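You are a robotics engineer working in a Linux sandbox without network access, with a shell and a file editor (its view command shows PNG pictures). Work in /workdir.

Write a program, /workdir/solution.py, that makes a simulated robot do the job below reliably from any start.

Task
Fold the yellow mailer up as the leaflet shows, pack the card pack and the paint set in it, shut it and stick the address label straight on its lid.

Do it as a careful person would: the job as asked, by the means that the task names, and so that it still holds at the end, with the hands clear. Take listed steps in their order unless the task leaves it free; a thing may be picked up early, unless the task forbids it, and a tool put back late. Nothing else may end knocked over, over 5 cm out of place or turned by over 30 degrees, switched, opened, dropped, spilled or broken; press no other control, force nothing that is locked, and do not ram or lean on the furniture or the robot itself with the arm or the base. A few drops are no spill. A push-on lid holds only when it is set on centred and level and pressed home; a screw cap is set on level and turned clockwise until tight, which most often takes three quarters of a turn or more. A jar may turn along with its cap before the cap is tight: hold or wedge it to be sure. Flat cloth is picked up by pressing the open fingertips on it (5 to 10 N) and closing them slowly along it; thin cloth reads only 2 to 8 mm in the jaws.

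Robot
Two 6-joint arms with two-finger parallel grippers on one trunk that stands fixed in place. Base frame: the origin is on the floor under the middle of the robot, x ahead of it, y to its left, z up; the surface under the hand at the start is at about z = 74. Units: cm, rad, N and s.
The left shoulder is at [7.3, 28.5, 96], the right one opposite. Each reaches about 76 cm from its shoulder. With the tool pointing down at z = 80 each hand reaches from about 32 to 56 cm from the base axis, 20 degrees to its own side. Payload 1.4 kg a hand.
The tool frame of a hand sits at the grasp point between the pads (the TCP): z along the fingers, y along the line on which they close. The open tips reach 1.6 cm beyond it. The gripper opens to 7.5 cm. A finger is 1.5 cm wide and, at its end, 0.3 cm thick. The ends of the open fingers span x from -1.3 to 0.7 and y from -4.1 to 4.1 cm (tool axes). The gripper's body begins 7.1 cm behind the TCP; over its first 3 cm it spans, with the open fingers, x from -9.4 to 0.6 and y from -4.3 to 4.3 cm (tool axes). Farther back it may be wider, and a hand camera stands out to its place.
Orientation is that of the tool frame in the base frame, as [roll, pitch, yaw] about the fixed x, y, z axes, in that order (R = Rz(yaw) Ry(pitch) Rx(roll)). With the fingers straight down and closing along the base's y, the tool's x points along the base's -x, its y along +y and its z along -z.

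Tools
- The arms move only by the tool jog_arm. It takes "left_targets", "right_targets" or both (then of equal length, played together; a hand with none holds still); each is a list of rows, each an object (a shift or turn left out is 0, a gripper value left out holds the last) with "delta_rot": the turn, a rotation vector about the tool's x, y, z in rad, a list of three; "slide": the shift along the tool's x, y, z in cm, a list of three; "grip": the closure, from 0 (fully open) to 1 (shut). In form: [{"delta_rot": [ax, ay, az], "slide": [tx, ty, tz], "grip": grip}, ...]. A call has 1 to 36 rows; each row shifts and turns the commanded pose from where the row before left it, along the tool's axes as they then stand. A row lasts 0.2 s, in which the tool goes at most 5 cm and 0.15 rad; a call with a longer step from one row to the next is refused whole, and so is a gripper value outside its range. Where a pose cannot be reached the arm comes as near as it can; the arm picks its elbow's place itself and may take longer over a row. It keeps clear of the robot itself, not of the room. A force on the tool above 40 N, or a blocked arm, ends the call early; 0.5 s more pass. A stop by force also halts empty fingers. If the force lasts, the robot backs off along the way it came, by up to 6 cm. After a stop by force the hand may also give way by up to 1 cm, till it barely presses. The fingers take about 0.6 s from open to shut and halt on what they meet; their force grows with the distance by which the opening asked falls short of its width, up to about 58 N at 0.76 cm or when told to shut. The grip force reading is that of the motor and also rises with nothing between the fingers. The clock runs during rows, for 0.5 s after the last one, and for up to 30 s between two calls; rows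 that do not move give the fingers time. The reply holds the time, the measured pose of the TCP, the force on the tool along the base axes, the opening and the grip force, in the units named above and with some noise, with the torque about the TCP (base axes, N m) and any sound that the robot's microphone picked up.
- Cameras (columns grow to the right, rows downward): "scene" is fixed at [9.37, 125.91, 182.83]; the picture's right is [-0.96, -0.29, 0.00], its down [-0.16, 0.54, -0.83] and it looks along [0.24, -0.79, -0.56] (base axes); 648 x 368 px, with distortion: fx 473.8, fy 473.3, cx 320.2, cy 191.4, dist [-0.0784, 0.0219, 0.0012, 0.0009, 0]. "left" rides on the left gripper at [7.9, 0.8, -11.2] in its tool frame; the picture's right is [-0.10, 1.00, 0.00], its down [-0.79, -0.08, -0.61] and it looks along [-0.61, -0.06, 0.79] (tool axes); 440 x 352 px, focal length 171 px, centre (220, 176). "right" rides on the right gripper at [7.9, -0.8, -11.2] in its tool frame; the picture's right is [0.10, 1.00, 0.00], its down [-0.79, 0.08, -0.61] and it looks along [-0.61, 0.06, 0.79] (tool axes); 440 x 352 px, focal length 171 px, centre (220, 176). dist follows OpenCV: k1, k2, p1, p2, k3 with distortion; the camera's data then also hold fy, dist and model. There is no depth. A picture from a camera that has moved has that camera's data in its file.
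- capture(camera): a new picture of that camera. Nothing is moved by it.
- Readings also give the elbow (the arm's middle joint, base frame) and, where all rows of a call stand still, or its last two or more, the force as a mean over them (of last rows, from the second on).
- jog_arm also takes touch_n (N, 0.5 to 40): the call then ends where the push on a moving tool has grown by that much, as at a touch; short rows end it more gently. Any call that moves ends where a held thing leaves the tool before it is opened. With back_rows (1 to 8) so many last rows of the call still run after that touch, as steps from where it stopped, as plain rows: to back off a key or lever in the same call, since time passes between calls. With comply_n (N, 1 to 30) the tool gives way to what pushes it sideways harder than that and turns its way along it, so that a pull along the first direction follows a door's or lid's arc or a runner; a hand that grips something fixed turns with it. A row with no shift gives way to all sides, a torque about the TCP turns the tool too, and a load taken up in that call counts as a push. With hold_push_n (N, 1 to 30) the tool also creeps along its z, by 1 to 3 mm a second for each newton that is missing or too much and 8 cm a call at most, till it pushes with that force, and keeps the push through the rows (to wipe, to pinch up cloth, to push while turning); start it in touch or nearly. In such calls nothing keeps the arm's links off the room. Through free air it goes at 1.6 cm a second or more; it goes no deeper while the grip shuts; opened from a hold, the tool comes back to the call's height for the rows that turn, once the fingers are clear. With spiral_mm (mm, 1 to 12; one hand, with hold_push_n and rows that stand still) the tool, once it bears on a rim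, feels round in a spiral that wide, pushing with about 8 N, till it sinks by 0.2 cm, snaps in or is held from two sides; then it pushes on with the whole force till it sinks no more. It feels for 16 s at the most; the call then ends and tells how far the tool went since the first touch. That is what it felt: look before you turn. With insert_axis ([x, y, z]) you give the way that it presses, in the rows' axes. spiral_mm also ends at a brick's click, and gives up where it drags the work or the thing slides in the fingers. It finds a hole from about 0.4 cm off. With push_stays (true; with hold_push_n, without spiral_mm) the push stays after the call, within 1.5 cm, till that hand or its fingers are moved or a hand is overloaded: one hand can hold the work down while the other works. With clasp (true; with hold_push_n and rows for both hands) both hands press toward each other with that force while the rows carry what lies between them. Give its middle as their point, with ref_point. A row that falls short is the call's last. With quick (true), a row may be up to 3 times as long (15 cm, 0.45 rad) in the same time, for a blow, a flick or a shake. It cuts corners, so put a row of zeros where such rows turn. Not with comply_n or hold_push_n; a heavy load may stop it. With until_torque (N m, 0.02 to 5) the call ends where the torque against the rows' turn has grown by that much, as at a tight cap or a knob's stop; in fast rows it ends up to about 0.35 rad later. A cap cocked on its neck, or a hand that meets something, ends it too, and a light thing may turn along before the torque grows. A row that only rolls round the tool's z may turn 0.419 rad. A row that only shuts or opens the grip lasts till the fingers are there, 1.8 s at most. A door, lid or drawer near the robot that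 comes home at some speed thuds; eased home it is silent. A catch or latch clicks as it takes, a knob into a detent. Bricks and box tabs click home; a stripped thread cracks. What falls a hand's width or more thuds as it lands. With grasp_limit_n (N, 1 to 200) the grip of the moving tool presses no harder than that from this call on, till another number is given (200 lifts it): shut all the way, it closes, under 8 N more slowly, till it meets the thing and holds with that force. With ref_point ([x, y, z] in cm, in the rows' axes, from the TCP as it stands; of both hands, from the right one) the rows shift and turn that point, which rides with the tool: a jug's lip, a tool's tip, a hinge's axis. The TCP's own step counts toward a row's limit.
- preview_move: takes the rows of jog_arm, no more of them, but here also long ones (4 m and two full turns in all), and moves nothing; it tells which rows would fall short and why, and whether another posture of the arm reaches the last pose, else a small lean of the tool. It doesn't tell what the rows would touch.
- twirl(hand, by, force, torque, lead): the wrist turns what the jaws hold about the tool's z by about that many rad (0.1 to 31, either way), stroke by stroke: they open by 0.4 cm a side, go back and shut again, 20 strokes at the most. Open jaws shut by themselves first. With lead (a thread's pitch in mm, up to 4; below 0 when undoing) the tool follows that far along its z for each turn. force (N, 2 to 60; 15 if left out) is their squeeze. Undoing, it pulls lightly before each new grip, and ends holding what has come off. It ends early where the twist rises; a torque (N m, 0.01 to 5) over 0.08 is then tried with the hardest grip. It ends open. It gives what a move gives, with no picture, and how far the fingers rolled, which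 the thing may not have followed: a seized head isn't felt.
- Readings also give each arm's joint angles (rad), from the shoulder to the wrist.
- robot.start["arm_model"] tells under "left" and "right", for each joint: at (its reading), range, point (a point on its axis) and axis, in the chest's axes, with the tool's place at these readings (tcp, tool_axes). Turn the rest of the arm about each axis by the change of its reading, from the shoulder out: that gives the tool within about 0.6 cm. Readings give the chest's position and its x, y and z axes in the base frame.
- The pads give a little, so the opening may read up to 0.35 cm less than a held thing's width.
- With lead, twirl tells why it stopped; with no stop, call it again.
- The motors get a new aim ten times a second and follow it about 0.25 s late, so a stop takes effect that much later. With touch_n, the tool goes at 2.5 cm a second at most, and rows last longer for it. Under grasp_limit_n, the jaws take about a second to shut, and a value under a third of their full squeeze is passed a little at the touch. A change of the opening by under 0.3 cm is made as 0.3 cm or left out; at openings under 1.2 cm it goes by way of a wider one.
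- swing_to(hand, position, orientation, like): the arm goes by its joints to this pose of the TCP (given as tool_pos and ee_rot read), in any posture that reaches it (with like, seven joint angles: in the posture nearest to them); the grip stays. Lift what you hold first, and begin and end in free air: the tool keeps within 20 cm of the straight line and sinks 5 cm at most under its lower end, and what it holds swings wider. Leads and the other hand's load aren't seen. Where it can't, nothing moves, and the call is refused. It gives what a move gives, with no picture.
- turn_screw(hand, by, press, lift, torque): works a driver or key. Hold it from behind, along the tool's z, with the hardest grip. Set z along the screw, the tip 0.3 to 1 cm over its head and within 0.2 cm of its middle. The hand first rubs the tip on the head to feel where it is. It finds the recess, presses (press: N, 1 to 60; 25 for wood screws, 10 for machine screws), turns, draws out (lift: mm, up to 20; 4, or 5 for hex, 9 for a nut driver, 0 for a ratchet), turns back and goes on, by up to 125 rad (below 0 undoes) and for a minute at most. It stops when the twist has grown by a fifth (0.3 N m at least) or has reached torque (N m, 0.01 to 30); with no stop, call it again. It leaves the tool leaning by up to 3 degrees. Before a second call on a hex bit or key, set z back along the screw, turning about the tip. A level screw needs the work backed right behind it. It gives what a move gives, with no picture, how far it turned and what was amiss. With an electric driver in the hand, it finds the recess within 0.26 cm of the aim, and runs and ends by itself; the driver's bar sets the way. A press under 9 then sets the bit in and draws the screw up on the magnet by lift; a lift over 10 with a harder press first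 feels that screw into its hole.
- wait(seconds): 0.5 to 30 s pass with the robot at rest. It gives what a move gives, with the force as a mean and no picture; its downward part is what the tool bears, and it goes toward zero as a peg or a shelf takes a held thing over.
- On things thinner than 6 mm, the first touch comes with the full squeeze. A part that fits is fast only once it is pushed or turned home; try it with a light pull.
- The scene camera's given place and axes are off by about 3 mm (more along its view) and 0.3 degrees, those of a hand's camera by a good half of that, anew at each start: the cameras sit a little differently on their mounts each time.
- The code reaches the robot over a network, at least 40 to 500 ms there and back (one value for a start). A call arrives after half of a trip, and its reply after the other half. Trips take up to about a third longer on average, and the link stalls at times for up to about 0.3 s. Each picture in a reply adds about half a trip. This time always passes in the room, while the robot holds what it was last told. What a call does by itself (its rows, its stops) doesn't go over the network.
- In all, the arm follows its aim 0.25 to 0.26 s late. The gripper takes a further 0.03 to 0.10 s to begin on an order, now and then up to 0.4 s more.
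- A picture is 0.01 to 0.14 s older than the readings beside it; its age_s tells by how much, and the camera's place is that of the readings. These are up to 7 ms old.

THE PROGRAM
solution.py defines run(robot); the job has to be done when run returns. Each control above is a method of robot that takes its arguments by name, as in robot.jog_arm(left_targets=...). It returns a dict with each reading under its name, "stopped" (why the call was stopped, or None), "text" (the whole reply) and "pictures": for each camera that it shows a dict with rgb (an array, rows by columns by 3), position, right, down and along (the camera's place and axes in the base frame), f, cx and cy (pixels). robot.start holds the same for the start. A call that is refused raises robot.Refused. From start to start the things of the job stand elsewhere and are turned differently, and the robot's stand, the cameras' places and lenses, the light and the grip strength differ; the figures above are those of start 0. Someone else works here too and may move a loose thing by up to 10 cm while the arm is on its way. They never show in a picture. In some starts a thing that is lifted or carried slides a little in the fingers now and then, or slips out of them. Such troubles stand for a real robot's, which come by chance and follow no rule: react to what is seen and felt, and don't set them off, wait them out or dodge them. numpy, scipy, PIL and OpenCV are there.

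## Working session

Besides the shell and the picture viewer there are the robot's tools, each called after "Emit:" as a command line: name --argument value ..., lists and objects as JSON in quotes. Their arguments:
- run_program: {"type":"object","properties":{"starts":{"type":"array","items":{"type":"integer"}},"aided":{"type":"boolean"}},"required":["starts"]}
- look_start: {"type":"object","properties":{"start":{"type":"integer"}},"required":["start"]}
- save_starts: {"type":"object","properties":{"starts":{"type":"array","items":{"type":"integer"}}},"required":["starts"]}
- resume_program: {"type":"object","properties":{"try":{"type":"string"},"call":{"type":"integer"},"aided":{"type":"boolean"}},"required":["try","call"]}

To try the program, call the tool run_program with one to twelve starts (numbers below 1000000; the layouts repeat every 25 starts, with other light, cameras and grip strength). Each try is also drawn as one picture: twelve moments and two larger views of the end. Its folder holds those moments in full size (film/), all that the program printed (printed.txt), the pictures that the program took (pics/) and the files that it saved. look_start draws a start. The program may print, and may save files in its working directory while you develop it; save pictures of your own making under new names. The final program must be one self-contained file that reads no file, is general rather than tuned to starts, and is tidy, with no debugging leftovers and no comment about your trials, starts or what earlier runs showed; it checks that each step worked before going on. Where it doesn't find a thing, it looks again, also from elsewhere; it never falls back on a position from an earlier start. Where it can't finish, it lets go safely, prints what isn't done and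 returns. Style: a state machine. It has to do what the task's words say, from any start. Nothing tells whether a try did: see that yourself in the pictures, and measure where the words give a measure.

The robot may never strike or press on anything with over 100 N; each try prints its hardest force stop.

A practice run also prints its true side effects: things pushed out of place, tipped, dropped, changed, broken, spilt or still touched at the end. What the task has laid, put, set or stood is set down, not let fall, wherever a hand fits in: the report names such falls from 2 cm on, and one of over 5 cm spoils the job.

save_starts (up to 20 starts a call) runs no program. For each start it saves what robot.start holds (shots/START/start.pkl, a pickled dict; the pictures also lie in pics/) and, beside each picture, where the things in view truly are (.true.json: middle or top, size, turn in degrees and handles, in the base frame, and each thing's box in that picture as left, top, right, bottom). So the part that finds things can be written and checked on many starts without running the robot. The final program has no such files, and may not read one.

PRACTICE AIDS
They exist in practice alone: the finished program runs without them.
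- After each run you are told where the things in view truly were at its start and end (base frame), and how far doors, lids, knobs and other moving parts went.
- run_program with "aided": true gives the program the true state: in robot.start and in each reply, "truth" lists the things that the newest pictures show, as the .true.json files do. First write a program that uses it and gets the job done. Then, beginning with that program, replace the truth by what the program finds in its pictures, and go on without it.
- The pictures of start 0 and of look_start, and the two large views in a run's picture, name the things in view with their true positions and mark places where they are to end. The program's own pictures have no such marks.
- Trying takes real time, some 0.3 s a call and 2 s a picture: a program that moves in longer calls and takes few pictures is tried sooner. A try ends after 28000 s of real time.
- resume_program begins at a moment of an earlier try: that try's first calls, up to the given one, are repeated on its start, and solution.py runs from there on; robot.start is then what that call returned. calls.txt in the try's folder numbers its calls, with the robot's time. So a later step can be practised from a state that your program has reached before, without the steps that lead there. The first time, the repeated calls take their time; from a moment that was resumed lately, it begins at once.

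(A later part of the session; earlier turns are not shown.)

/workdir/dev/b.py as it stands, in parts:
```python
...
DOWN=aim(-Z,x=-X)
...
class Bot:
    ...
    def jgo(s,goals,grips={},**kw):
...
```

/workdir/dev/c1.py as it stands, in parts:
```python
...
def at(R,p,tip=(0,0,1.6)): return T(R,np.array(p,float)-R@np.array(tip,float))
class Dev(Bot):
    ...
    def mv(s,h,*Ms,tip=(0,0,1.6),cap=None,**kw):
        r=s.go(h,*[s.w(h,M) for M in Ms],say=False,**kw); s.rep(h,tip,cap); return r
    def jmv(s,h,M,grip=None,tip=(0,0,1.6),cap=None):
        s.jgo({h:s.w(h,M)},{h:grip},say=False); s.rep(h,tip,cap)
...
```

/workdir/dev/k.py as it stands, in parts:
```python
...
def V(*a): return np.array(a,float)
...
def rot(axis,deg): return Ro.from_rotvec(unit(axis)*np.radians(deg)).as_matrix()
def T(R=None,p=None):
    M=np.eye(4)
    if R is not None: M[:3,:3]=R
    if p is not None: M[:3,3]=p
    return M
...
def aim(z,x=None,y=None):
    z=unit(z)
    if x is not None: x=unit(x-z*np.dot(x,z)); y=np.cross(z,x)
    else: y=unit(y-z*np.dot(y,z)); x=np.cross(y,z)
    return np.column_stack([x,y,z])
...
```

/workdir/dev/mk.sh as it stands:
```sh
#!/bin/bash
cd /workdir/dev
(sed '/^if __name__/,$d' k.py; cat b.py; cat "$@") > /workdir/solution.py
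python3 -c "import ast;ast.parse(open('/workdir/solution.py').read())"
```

View /workdir/v/m.png

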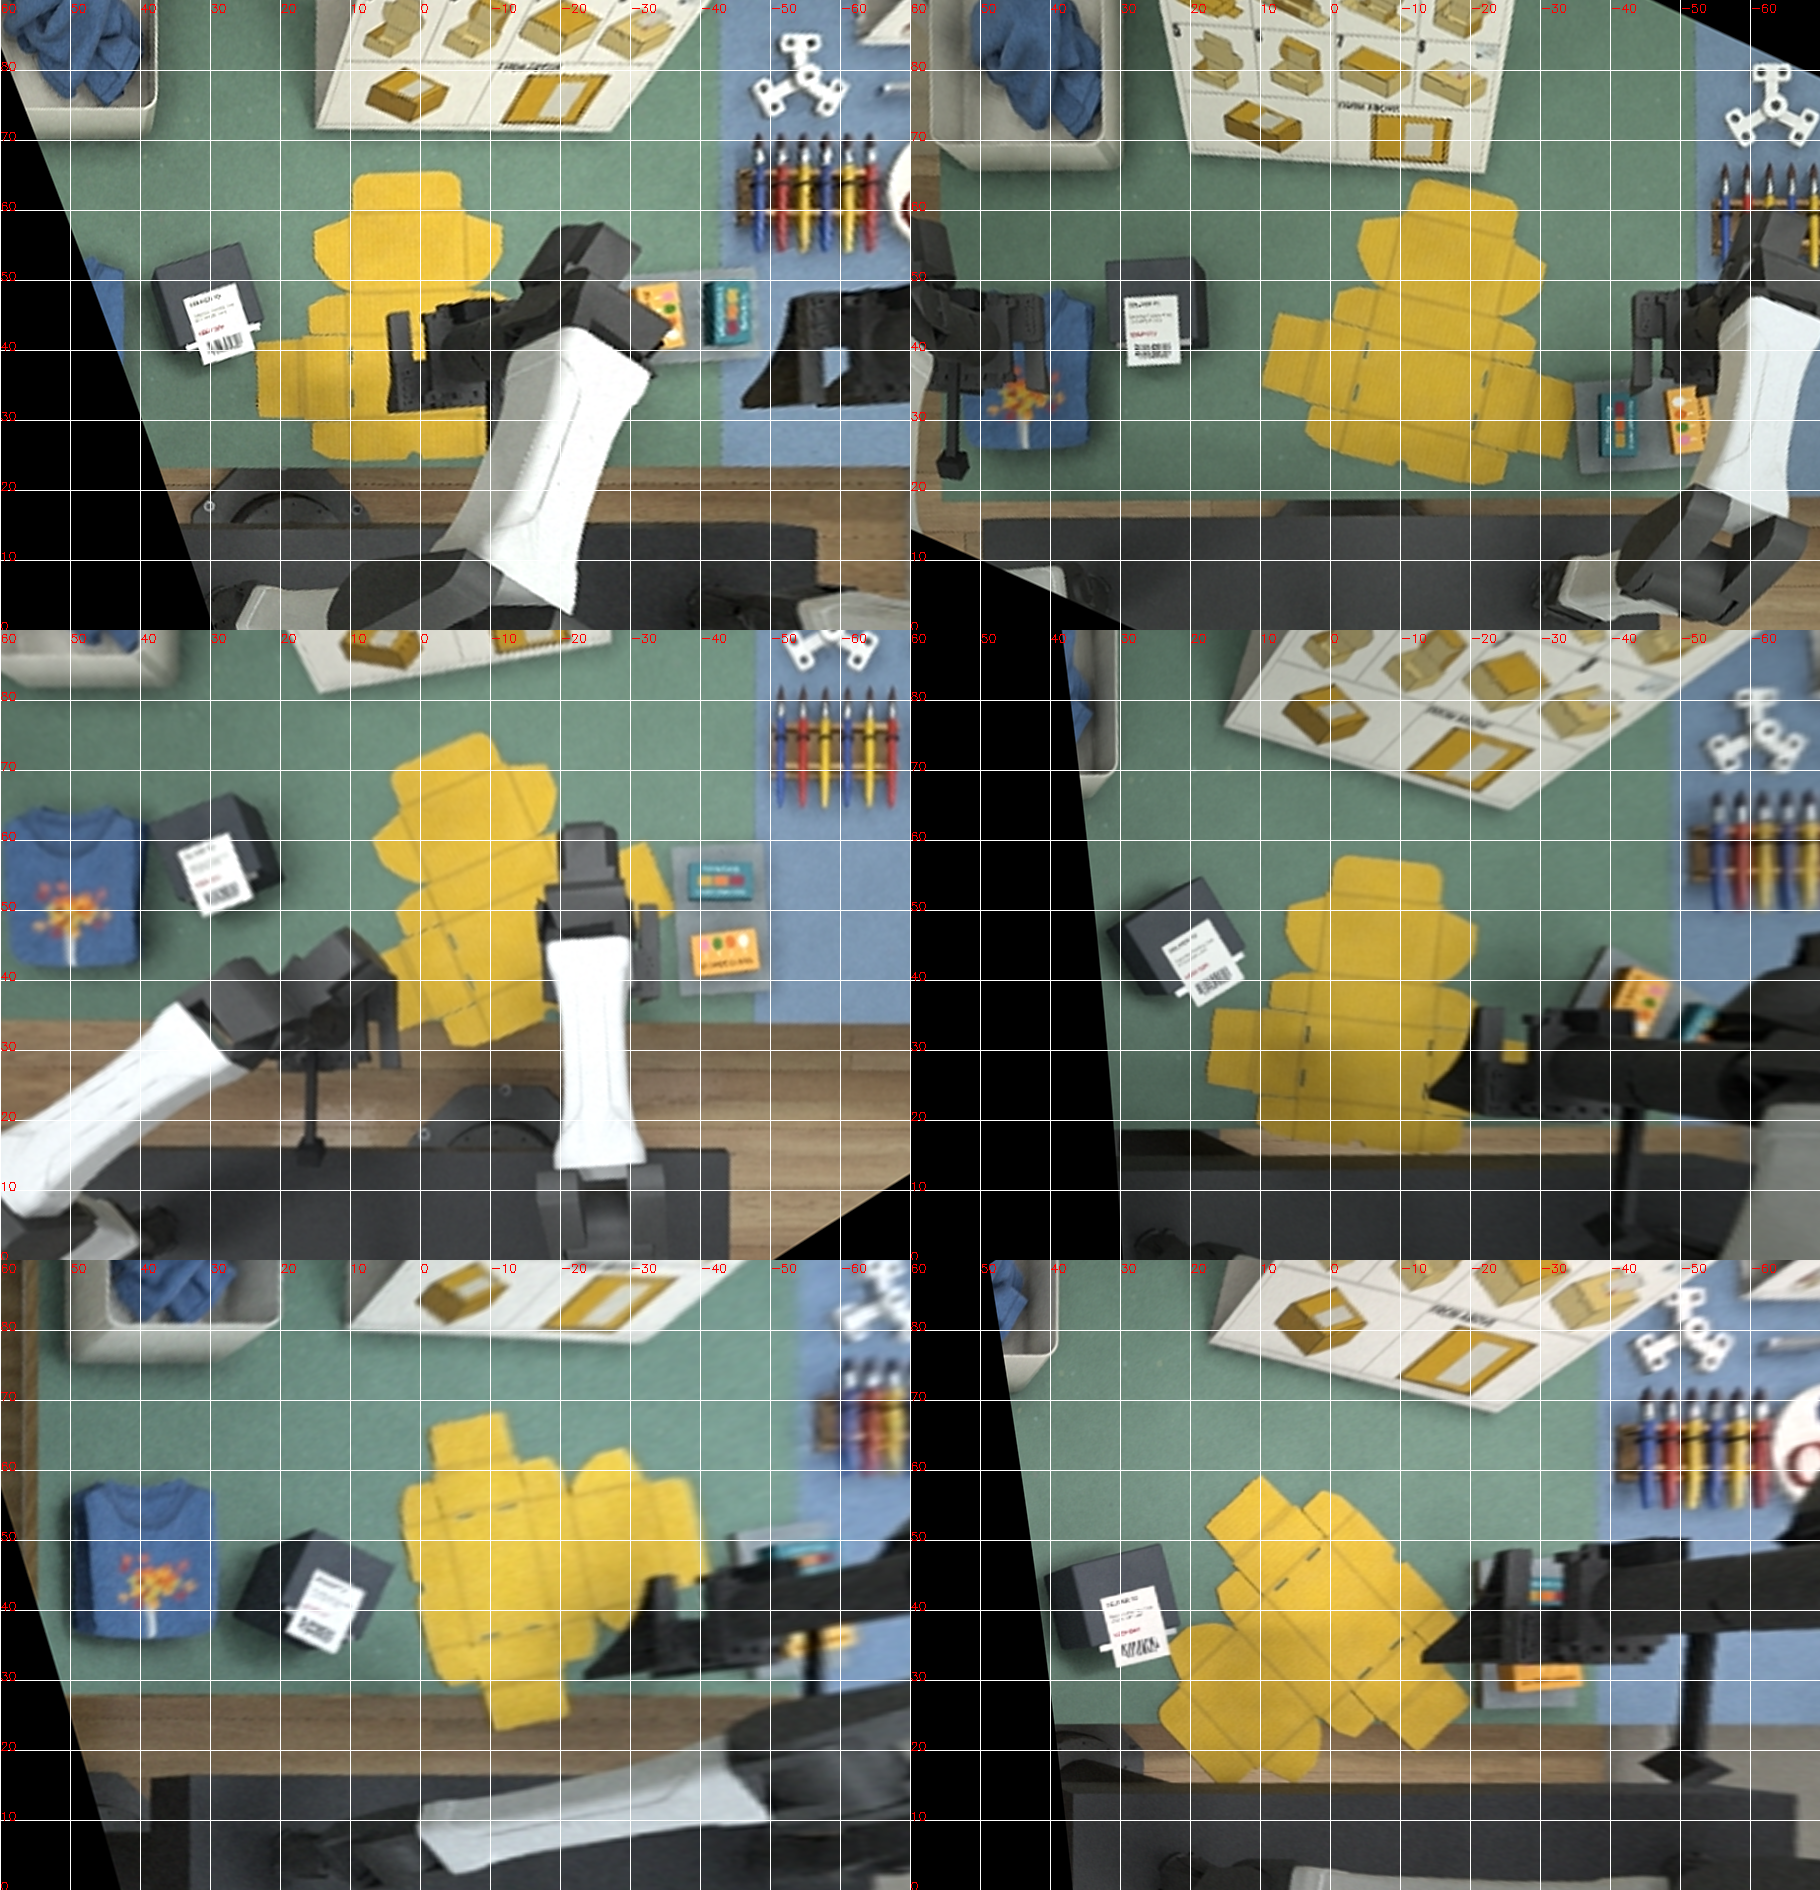

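```bash
cd /workdir/dev; cat >> c1.py <<'E'
    def sync(s):
        for t in s.r['truth']:
            if t['name']=='yellow mailer':
                for u in s.r['truth']:
                    if 'axis' in u and u['name'].endswith('outer wall'):
                        pass
                s.B=T(rot(Z,t['yaw']),[*t['centre'][:2],74]); print('B',t['centre'],t['yaw'])
E
cat > e3.py <<'E'
def run(robot):
    b=Dev(robot)
    RL=aim([0.35,0.0,-1],x=V(-.6,-1,0))
    b.jgo({'right':T(DOWN,[32,-30,97])},say=False)
    b.jmv('left',at(RL,[-3,3,4]),grip=1)
    b.mv('left',at(RL,[-3,3,-.6]),v=1)
    b.mv('left',at(RL,[-3,-2.5,-.6]),v=1)
    b.mv('left',at(RL,[-3,-1.8,-1.2]),v=1)
    b.sync()
    R=aim([-.4,0,-1],x=X); tip=V(0,3.75,1.6)*[1,-np.sign((R@Y)[1]),1]
    b.jmv('right',at(R,[7,-10,8],tip),grip=0,tip=tip)
    b.mv('right',at(R,[7,-12.6,4],tip),at(R,[7,-12.6,-2],tip),tip=tip,v=1,cap='right')
    b.mv('right',at(R,[7,-11,-2],tip),at(R,[7,-10.6,0.6],tip),tip=tip,v=1,cap='right')
    b.mv('right',at(R,[7,-9.5,1.5],tip),tip=tip,v=1,cap='right')
E
./mk.sh c1.py e3.py
```

```text
(no output)
```

Emit:
run_program --starts '[1]' --aided true

```text
start 1: the program ran to its end; ended at 16 s after 12 calls; force stops 0; side effects: parcel is still touched; picture: runs/011_start1/film.png
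truly, at the start (base frame, cm): yellow mailer middle [36.7, 1.4, 74.1], turned -88.0 degrees; card pack middle [44.5, -31.8, 76.0], turned -172.0 degrees; yellow mailer inside top [37.1, 1.4, 74.3], turned -88.0 degrees; paint set middle [45.1, -41.8, 76.0], turned -179.0 degrees; address label middle [42.7, 30.3, 81.5], turned -73.0 degrees; yellow mailer left front ear middle [27.6, 12.8, 74.1], turned to -0.0 degrees (shut 90.0, open 0.0); yellow mailer left outer wall middle [36.4, 13.8, 74.1], turned to -0.0 degrees (shut 90.0, open 0.0); yellow mailer left wall top middle [36.3, 17.2, 74.1], turned to 0.0 degrees (shut 90.0, open 0.0); yellow mailer front wall middle [27.8, 1.2, 74.1], turned to 0.0 degrees (shut 90.0, open 0.0); yellow mailer left inner wall middle [36.2, 20.5, 74.1], turned to 0.0 degrees (shut 90.0, open 0.0); yellow mailer left back ear middle [45.2, 13.3, 74.1], turned to 0.0 degrees (shut 90.0, open 0.0); yellow mailer back wall middle [45.7, 1.7, 74.1], turned to -0.0 degrees (shut 90.0, open 0.0); yellow mailer right inner wall middle [37.2, -17.7, 74.1], turned to 0.0 degrees (shut 90.0, open 0.0); yellow mailer right wall top middle [37.1, -14.3, 74.1], turned to 0.0 degrees (shut 90.0, open 0.0); yellow mailer right front ear middle [28.2, -10.4, 74.1], turned to -0.0 degrees (shut 90.0, open 0.0); yellow mailer right outer wall middle [37.1, -11.0, 74.1], turned to -0.0 degrees (shut 90.0, open 0.0)
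truly, at the end (base frame, cm): yellow mailer middle [34.8, 0.7, 74.1], turned -87.0 degrees; card pack middle [44.5, -31.8, 76.0], turned -172.0 degrees; yellow mailer inside top [35.2, 0.7, 74.3], turned -87.0 degrees; paint set middle [45.1, -41.8, 76.0], turned -179.0 degrees; address label middle [42.7, 30.3, 81.5], turned -73.0 degrees; yellow mailer right front ear middle [26.5, -11.3, 74.2], turned to 0.0 degrees (shut 90.0, open 0.0); yellow mailer back wall middle [43.7, 1.1, 74.1], turned to 0.0 degrees (shut 90.0, open 0.0); yellow mailer right outer wall middle [35.4, -11.7, 74.2], turned to 0.0 degrees (shut 90.0, open 0.0); yellow mailer front wall middle [25.9, 0.3, 74.2], turned to 0.1 degrees (shut 90.0, open 0.0); yellow mailer left outer wall middle [34.2, 13.1, 74.2], turned to 0.0 degrees (shut 90.0, open 0.0); yellow mailer right wall top middle [35.5, -15.1, 74.2], turned to -0.0 degrees (shut 90.0, open 0.0); yellow mailer left back ear middle [43.1, 12.7, 74.2], turned to 0.0 degrees (shut 90.0, open 0.0); yellow mailer left wall top middle [34.1, 16.5, 74.2], turned to -0.0 degrees (shut 90.0, open 0.0); yellow mailer right inner wall middle [35.7, -18.4, 74.2], turned to -0.0 degrees (shut 90.0, open 0.0); yellow mailer left front ear middle [25.4, 11.9, 74.2], turned to 0.0 degrees (shut 90.0, open 0.0); yellow mailer right back ear middle [44.1, -10.5, 74.2], turned to 0.0 degrees (shut 90.0, open 0.0)
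truly, parts that move: yellow mailer left front ear turns from 90 (shut) to 0 (open) degrees: -0 at the start, -0 to -0 on the way, 0 at the end; yellow mailer left outer wall turns from 90 (shut) to 0 (open) degrees: -0 at the start, -0 to -0 on the way, 0 at the end; yellow mailer left wall top turns from 90 (shut) to 0 (open) degrees: 0 at the start, 0 to 0 on the way, -0 at the end; yellow mailer front wall turns from 90 (shut) to 0 (open) degrees: 0 at the start, 0 to 0.1 on the way, 0.1 at the end; yellow mailer left inner wall turns from 90 (shut) to 0 (open) degrees: 0 at the start, 0 to 0 on the way, -0 at the end; yellow mailer left back ear turns from 90 (shut) to 0 (open) degrees: 0 at the start, 0 to 0 on the way, 0 at the end; yellow mailer back wall turns from 90 (shut) to 0 (open) degrees: -0 at the start, -0 to -0 on the way, 0 at the end; yellow mailer right inner wall turns from 90 (shut) to 0 (open) degrees: 0 at the start, 0 to 0 on the way, -0 at the end
#2 l tip [-2.94  2.94  4.45] lag [-0.06  0.06 -0.45] F [ 0.8 -0.3  0.9] o 0.0   | box 0.0 0.0 0.1 0
#3 l tip [-2.8   3.26  0.64] lag [-0.19 -0.25 -1.23] F [ 0.3 -0.5  4.2] o 0.0   | box 0.0 0.0 0.1 0
#4 l tip [-1.97  0.21  0.7 ] lag [-1.01 -2.62 -1.21] F [-0.2  3.4  5.1] o 0.0   | box 0.6 -1.9 0.1 1
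#5 l tip [-1.97  0.23  0.64] lag [-1.   -1.95 -1.76] F [-1.9 -1.5  6.5] o 0.0   | box 0.6 -1.9 0.1 1
B [34.8, 0.7, 74.1] -87.0
#6 r tip [ 6.74 -9.74  8.18] lag [ 0.21 -0.24 -0.22] F [-1.3  2.1  0.1] o 7.5   | box 0.0 0.0 0.1 -0
#8 r tip [  6.68 -12.48  -0.01] lag [ 0.26 -0.12 -2.03] F [ 5.5 -5.9 22.7] o 7.43   | box 0.0 0.0 0.1 -0
#10 r tip [  6.83 -11.34   0.72] lag [ 0.17  0.72 -0.07] F [ 0.3 -0.7  0.2] o 7.5   | box 0.0 0.0 0.1 -0
#12 r tip [ 6.79 -9.77  1.55] lag [ 0.2   0.27 -0.04] F [ 0.3 -1.   0.5] o 7.5   | box 0.0 0.0 0.1 -0
```

```bash
cd /workdir; ls; ls runs dev; wc -l dev/*.py; cat dev/k.py dev/b.py dev/c1.py dev/e3.py dev/mk.sh
```

```text
dev
pics
runs
shots
solution.py
start0
v
dev:
b.py
c1.py
cal.pkl
cal.py
cal2.py
e1.py
e2.py
e3.py
flat.py
geo.py
k.py
kin0.py
mk.sh
mont.py
rect.py
tab.py
u.py

runs:
003_start0
004_start18
005_start1
006_start1
006_start26
007_start1
008_start1
009_start1
010_start1
011_start1
   72 dev/b.py
   38 dev/c1.py
   20 dev/cal.py
   29 dev/cal2.py
   12 dev/e1.py
   21 dev/e2.py
   14 dev/e3.py
   43 dev/flat.py
   14 dev/geo.py
   52 dev/k.py
   19 dev/kin0.py
   19 dev/mont.py
   35 dev/rect.py
    9 dev/tab.py
   18 dev/u.py
  415 total
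import numpy as np
from scipy.spatial.transform import Rotation as Ro
X,Y,Z=np.eye(3)
def V(*a): return np.array(a,float)
def unit(v): v=np.asarray(v,float); return v/np.linalg.norm(v)
def rot(axis,deg): return Ro.from_rotvec(unit(axis)*np.radians(deg)).as_matrix()
def T(R=None,p=None):
    M=np.eye(4)
    if R is not None: M[:3,:3]=R
    if p is not None: M[:3,3]=p
    return M
def inv(M): return T(M[:3,:3].T,-M[:3,:3].T@M[:3,3])
def ap(M,P): return np.asarray(P,float)@M[:3,:3].T+M[:3,3]
def aim(z,x=None,y=None):
    z=unit(z)
    if x is not None: x=unit(x-z*np.dot(x,z)); y=np.cross(z,x)
    else: y=unit(y-z*np.dot(y,z)); x=np.cross(y,z)
    return np.column_stack([x,y,z])
SIDE={'left':1,'right':-1}
LIM=np.array([[-2.58,3.02],[-1.536,2.06],[0.035,3.054],[-1.536,1.536],[0.035,3.107],[-2.06,2.06]])
R0=np.array([[0,0,1],[0,1,0],[-1,0,0.]])
def Rx(a): c,s=np.cos(a),np.sin(a); return np.array([[1,0,0],[0,c,-s],[0,s,c]])
def Ry(a): c,s=np.cos(a),np.sin(a); return np.array([[c,0,s],[0,1,0],[-s,0,c]])
def Rz(a): c,s=np.cos(a),np.sin(a); return np.array([[c,-s,0],[s,c,0],[0,0,1]])
def fk(h,q,pts=False):
    s=SIDE[h]; R=Rz(-s*q[0]); p=V(6,30*s,96)+R@V(2,0,0); P=[p]
    R=R@Ry(q[1]); p=p+R@V(0,0,26.4); P.append(p)
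    R=R@Ry(q[2]-np.pi/2); p=p+R@V(24.5,0,6); P.append(p)
    R=R@Ry(q[3]); p=p+R@V(7.4,0,0); P.append(p); R5=R
    R=R@Rz(s*(q[4]-np.pi/2))@Rx(-s*q[5]); p=p+R@V(16.63,0,-4.4)
    M=T(R@R0,p)
    return (M,P,R5) if pts else M
def ik(h,M):
    s=SIDE[h]; R=M[:3,:3]@R0.T; W=M[:3,3]-R@V(16.63,0,-4.4)-V(6,30*s,96)
    a=np.arctan2(W[1],W[0]); L=Rz(-a)@R
    yaw=np.arcsin(np.clip(L[1,0],-1,1)); pit=np.arctan2(-L[2,0],L[0,0])
    N=(Ry(pit)@Rz(yaw)).T@L; roll=np.arctan2(N[2,1],N[1,1])
    u=np.hypot(W[0],W[1])-2-7.4*np.cos(pit); w=W[2]+7.4*np.sin(pit)
    l1,l2=26.4,np.hypot(24.5,6); d=np.hypot(u,w)
    c=(d*d-l1*l1-l2*l2)/(2*l1*l2); e=np.arccos(np.clip(c,-1,1))
    q2=np.arctan2(u,w)-np.arctan2(l2*np.sin(e),l1+l2*np.cos(e))
    q3=e+np.arctan2(6,24.5)
    q=V(-s*a,q2,q3,pit-q2-(q3-np.pi/2),s*yaw+np.pi/2,-s*roll)
    margin=min(np.min(q-LIM[:,0]),np.min(LIM[:,1]-q),(l1+l2-d)/10)
    return q,margin
if __name__=='__main__':
    from u import *
    for s in range(3):
        d=start(s)
        for h in SIDE:
            q=np.delete(d[h+'_joint angles'],2); M=fk(h,q)
            print(M[:3,3]-d[h+'_tool_pos'],Ro.from_matrix(M[:3,:3].T@Ro.from_euler('xyz',d[h+'_ee_rot']).as_matrix()).magnitude(),ik(h,M)[0]-q)
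import pickle
np.set_printoptions(precision=2,suppress=True,linewidth=160)
DOWN=aim(-Z,x=-X)
def lerp(A,B,t):
    rv=Ro.from_matrix(A[:3,:3].T@B[:3,:3]).as_rotvec()
    return T(A[:3,:3]@Ro.from_rotvec(rv*t).as_matrix(),A[:3,3]*(1-t)+B[:3,3]*t)
def gap(A,B): return np.linalg.norm(A[:3,3]-B[:3,3]),Ro.from_matrix(A[:3,:3].T@B[:3,:3]).magnitude()
class Bot:
    def __init__(s,robot,res=None):
        s.robot=robot; s.r=robot.start; s.log=[]; s.n=0; s.truth={}; s.states={}
        if res:
            st=pickle.load(open('/workdir/runs/%s/states.pkl'%res[0],'rb')); s.n=res[1]; s.cmd,s.r=st[s.n]; s.states={k:v for k,v in st.items() if k<=s.n}
        else: s.cmd={h:s.read(h) for h in SIDE}
    def tick(s):
        s.n+=1; s.states[s.n]=(dict(s.cmd),{k:v for k,v in s.r.items() if k!='pictures'}); pickle.dump(s.states,open('states.pkl','wb'))
    def wait(s,t): s.r=s.robot.wait(seconds=t); s.tick()
    def read(s,h): return T(Ro.from_euler('xyz',s.r[h+'_ee_rot']).as_matrix(),s.r[h+'_tool_pos'])
    def q(s,h): return np.delete(s.r[h+'_joint angles'],2)
    def play(s,paths,grips={},say=True,**kw):
        n=max(len(p) for p in paths.values())
        for i in range(0,n,36):
            a={}
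            for h,p in paths.items():
                p=(list(p)+[p[-1]]*n)[i:min(n,i+36)]; rows=[]
                for M in p:
                    D=inv(s.cmd[h])@M; s.cmd[h]=M
                    rows.append({'slide':D[:3,3].tolist(),'delta_rot':Ro.from_matrix(D[:3,:3]).as_rotvec().tolist()})
                    if grips.get(h) is not None: rows[-1]['grip']=float(grips[h])
                a[h+'_targets']=rows
            s.r=s.robot.jog_arm(**a,**kw)
            extra=[l for l in s.r['text'].split('\n') if not l.startswith(('left','right','chest','time','truth')) or 'short' in l]
            if say:
                for h in paths: print(' t%.1f %s at'%(s.r['time'],h[0]),s.read(h)[:3,3],'err',s.read(h)[:3,3]-s.cmd[h][:3,3],'%.1fdeg'%np.degrees(gap(s.read(h),s.cmd[h])[1]),'F',s.r[h+'_wrist_force'],'o',s.r[h+'_opening'],s.r['stopped'] or '',*extra)
            if s.r['stopped'] or 'short' in s.r['text']:
                for h in paths: s.cmd[h]=s.read(h)
                s.tick(); return s.r
            s.tick()
        return s.r
    def line(s,h,*goals,v=3.,w=0.12):
        out=[];A=s.cmd[h]
        for B in goals:
            d,a=gap(A,B); n=int(max(1,np.ceil(d/v),np.ceil(a/w)))
            out+=[lerp(A,B,(i+1)/n) for i in range(n)];A=B
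        m=min(ik(h,M)[1] for M in out)
        if m<0: print('  !! ik margin',h,m,ik(h,out[-1])[0])
        return out
    def go(s,h,*goals,grip=None,v=3.,w=0.12,**kw): return s.play({h:s.line(h,*goals,v=v,w=w)},{h:grip},**kw)
    def jgo(s,goals,grips={},**kw):
        paths={}
        for h,B in goals.items():
            q0=ik(h,s.cmd[h])[0];q1,m=ik(h,B)
            if m<0: print('  !! ik margin',h,m,q1)
            n=1
            while True:
                p=[fk(h,q0+(q1-q0)*i/n) for i in range(n+1)]
                g=np.array([gap(a,b) for a,b in zip(p,p[1:])])
                if g[:,0].max()<4 and g[:,1].max()<0.14: break
                n+=1
            paths[h]=p[1:]
        return s.play(paths,grips,**kw)
    def cap(s,c,tag=''):
        r=s.robot.capture(camera=c); p=r['pictures'][c]; s.tick()
        for t in r.get('truth',[]): s.truth[t['name']]=t
        s.log.append(dict(cam=c,tag=tag,pic=p,r={k:v for k,v in s.r.items() if k not in('pictures',)},truth=r.get('truth'),cmd=dict(s.cmd)))
        pickle.dump(s.log,open('log.pkl','wb'))
        s.seen=r.get('truth',[])
        return p
    def angles(s):
        print('   angles',{t['name'][14:]:t['now'] for t in s.seen if 'now' in t and abs(t['now'])>0.4},[(t['centre'],t['yaw'],t['tilt']) for t in s.seen if t['name']=='yellow mailer'])
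    def box(s):
        for t in s.r.get('truth',[]): s.truth[t['name']]=t
        t=s.truth['yellow mailer']; return T(rot(Z,t['yaw']),[*t['centre'][:2],74])
CAL={'left': [-0.00926, -0.00993, 0.01169, -0.03934, -0.02908, 0.07549, -0.00068, 0.00033, -0.00071, 0.08975, 0.12275, -0.22972, 0.0025, -0.01045, 0.00102, -0.48844, 0.34111, 0.36686, 0.0, 0.00123, -0.00084, 0.00912, 0.01441, 0.0054], 'right': [-0.00312, -0.00151, 0.01235, 0.01452, -0.00227, -0.01853, -0.00055, -0.00209, -0.00033, 0.10462, 0.05762, 0.2576, -0.00373, -0.02199, 0.00616, 0.95048, 0.142, 0.32079, 0.0, 0.00088, -0.00039, 0.00841, 0.0115, 0.00685]}
def dT(x): return T(Ro.from_rotvec(x[:3]).as_matrix(),x[3:6])
def grav(h,q):
    def U(q):
        M,P,R5=fk(h,q,True)
        return 1.3*(P[0][2]+P[1][2])/2+1.0*(P[1][2]+P[2][2])/2+.45*P[2][2]+.4*P[3][2]+.9*ap(M,[-4.0,0,-9])[2]
    return np.array([(U(q+1e-4*e)-U(q))/1e-4 for e in np.eye(6)])*-0.098
def true(h,M):
    c=np.array(CAL[h]); q=ik(h,M)[0]
    return T(None,[37,0,74])@dT(c[12:18])@T(None,[-37,0,-74])@fk(h,q+c[:6]+c[18:]*grav(h,q))@dT(c[6:12])
def toread(h,Mt):
    M=Mt
    for _ in range(3): M=M@inv(true(h,M))@Mt
    return M
def at(R,p,tip=(0,0,1.6)): return T(R,np.array(p,float)-R@np.array(tip,float))
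class Dev(Bot):
    B=T(rot(Z,-88.3),[36.7,1.4,74])
    def w(s,h,M): return toread(h,s.B@M)
    def now(s,h): return inv(s.B)@true(h,s.read(h))
    def mv(s,h,*Ms,tip=(0,0,1.6),cap=None,**kw):
        r=s.go(h,*[s.w(h,M) for M in Ms],say=False,**kw); s.rep(h,tip,cap); return r
    def jmv(s,h,M,grip=None,tip=(0,0,1.6),cap=None):
        s.jgo({h:s.w(h,M)},{h:grip},say=False); s.rep(h,tip,cap)
    def rep(s,h,tip=(0,0,1.6),cap=None):
        r=s.r; s.seen=r.get('truth',[])
        if cap: s.cap(cap)
        extra=[l for l in r['text'].split('\n') if not l.startswith(('left','right','chest','time','truth','stopped')) or 'short' in l]
        m=[inv(s.B)@T(rot(Z,t['yaw']),t['centre']) for t in s.seen if t['name']=='yellow mailer']
        print('#%d'%s.n,h[0],'tip',ap(s.now(h),tip),'lag',s.B[:3,:3].T@(s.cmd[h][:3,3]-s.read(h)[:3,3]),'F',(s.B[:3,:3].T@r[h+'_wrist_force']).round(1),'o',r[h+'_opening'],r['stopped'] or '',*extra,
              ' '.join('%s=%.0f'%(''.join(w[0] for w in t['name'][14:].split()),t['now']) for t in s.seen if 'now' in t and abs(t['now'])>0.6),
              *['| box %.1f %.1f %.1f %.0f'%(*k[:3,3],np.degrees(np.arctan2(k[1,0],k[0,0]))) for k in m])
    def sync(s):
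        for t in s.r['truth']:
            if t['name']=='yellow mailer':
                for u in s.r['truth']:
                    if 'axis' in u and u['name'].endswith('outer wall'):
                        pass
                s.B=T(rot(Z,t['yaw']),[*t['centre'][:2],74]); print('B',t['centre'],t['yaw'])
def run(robot):
    b=Dev(robot)
    RL=aim([0.35,0.0,-1],x=V(-.6,-1,0))
    b.jgo({'right':T(DOWN,[32,-30,97])},say=False)
    b.jmv('left',at(RL,[-3,3,4]),grip=1)
    b.mv('left',at(RL,[-3,3,-.6]),v=1)
    b.mv('left',at(RL,[-3,-2.5,-.6]),v=1)
    b.mv('left',at(RL,[-3,-1.8,-1.2]),v=1)
    b.sync()
    R=aim([-.4,0,-1],x=X); tip=V(0,3.75,1.6)*[1,-np.sign((R@Y)[1]),1]
    b.jmv('right',at(R,[7,-10,8],tip),grip=0,tip=tip)
    b.mv('right',at(R,[7,-12.6,4],tip),at(R,[7,-12.6,-2],tip),tip=tip,v=1,cap='right')
    b.mv('right',at(R,[7,-11,-2],tip),at(R,[7,-10.6,0.6],tip),tip=tip,v=1,cap='right')
    b.mv('right',at(R,[7,-9.5,1.5],tip),tip=tip,v=1,cap='right')
#!/bin/bash
cd /workdir/dev
(sed '/^if __name__/,$d' k.py; cat b.py; cat "$@") > /workdir/solution.py
python3 -c "import ast;ast.parse(open('/workdir/solution.py').read())"
```

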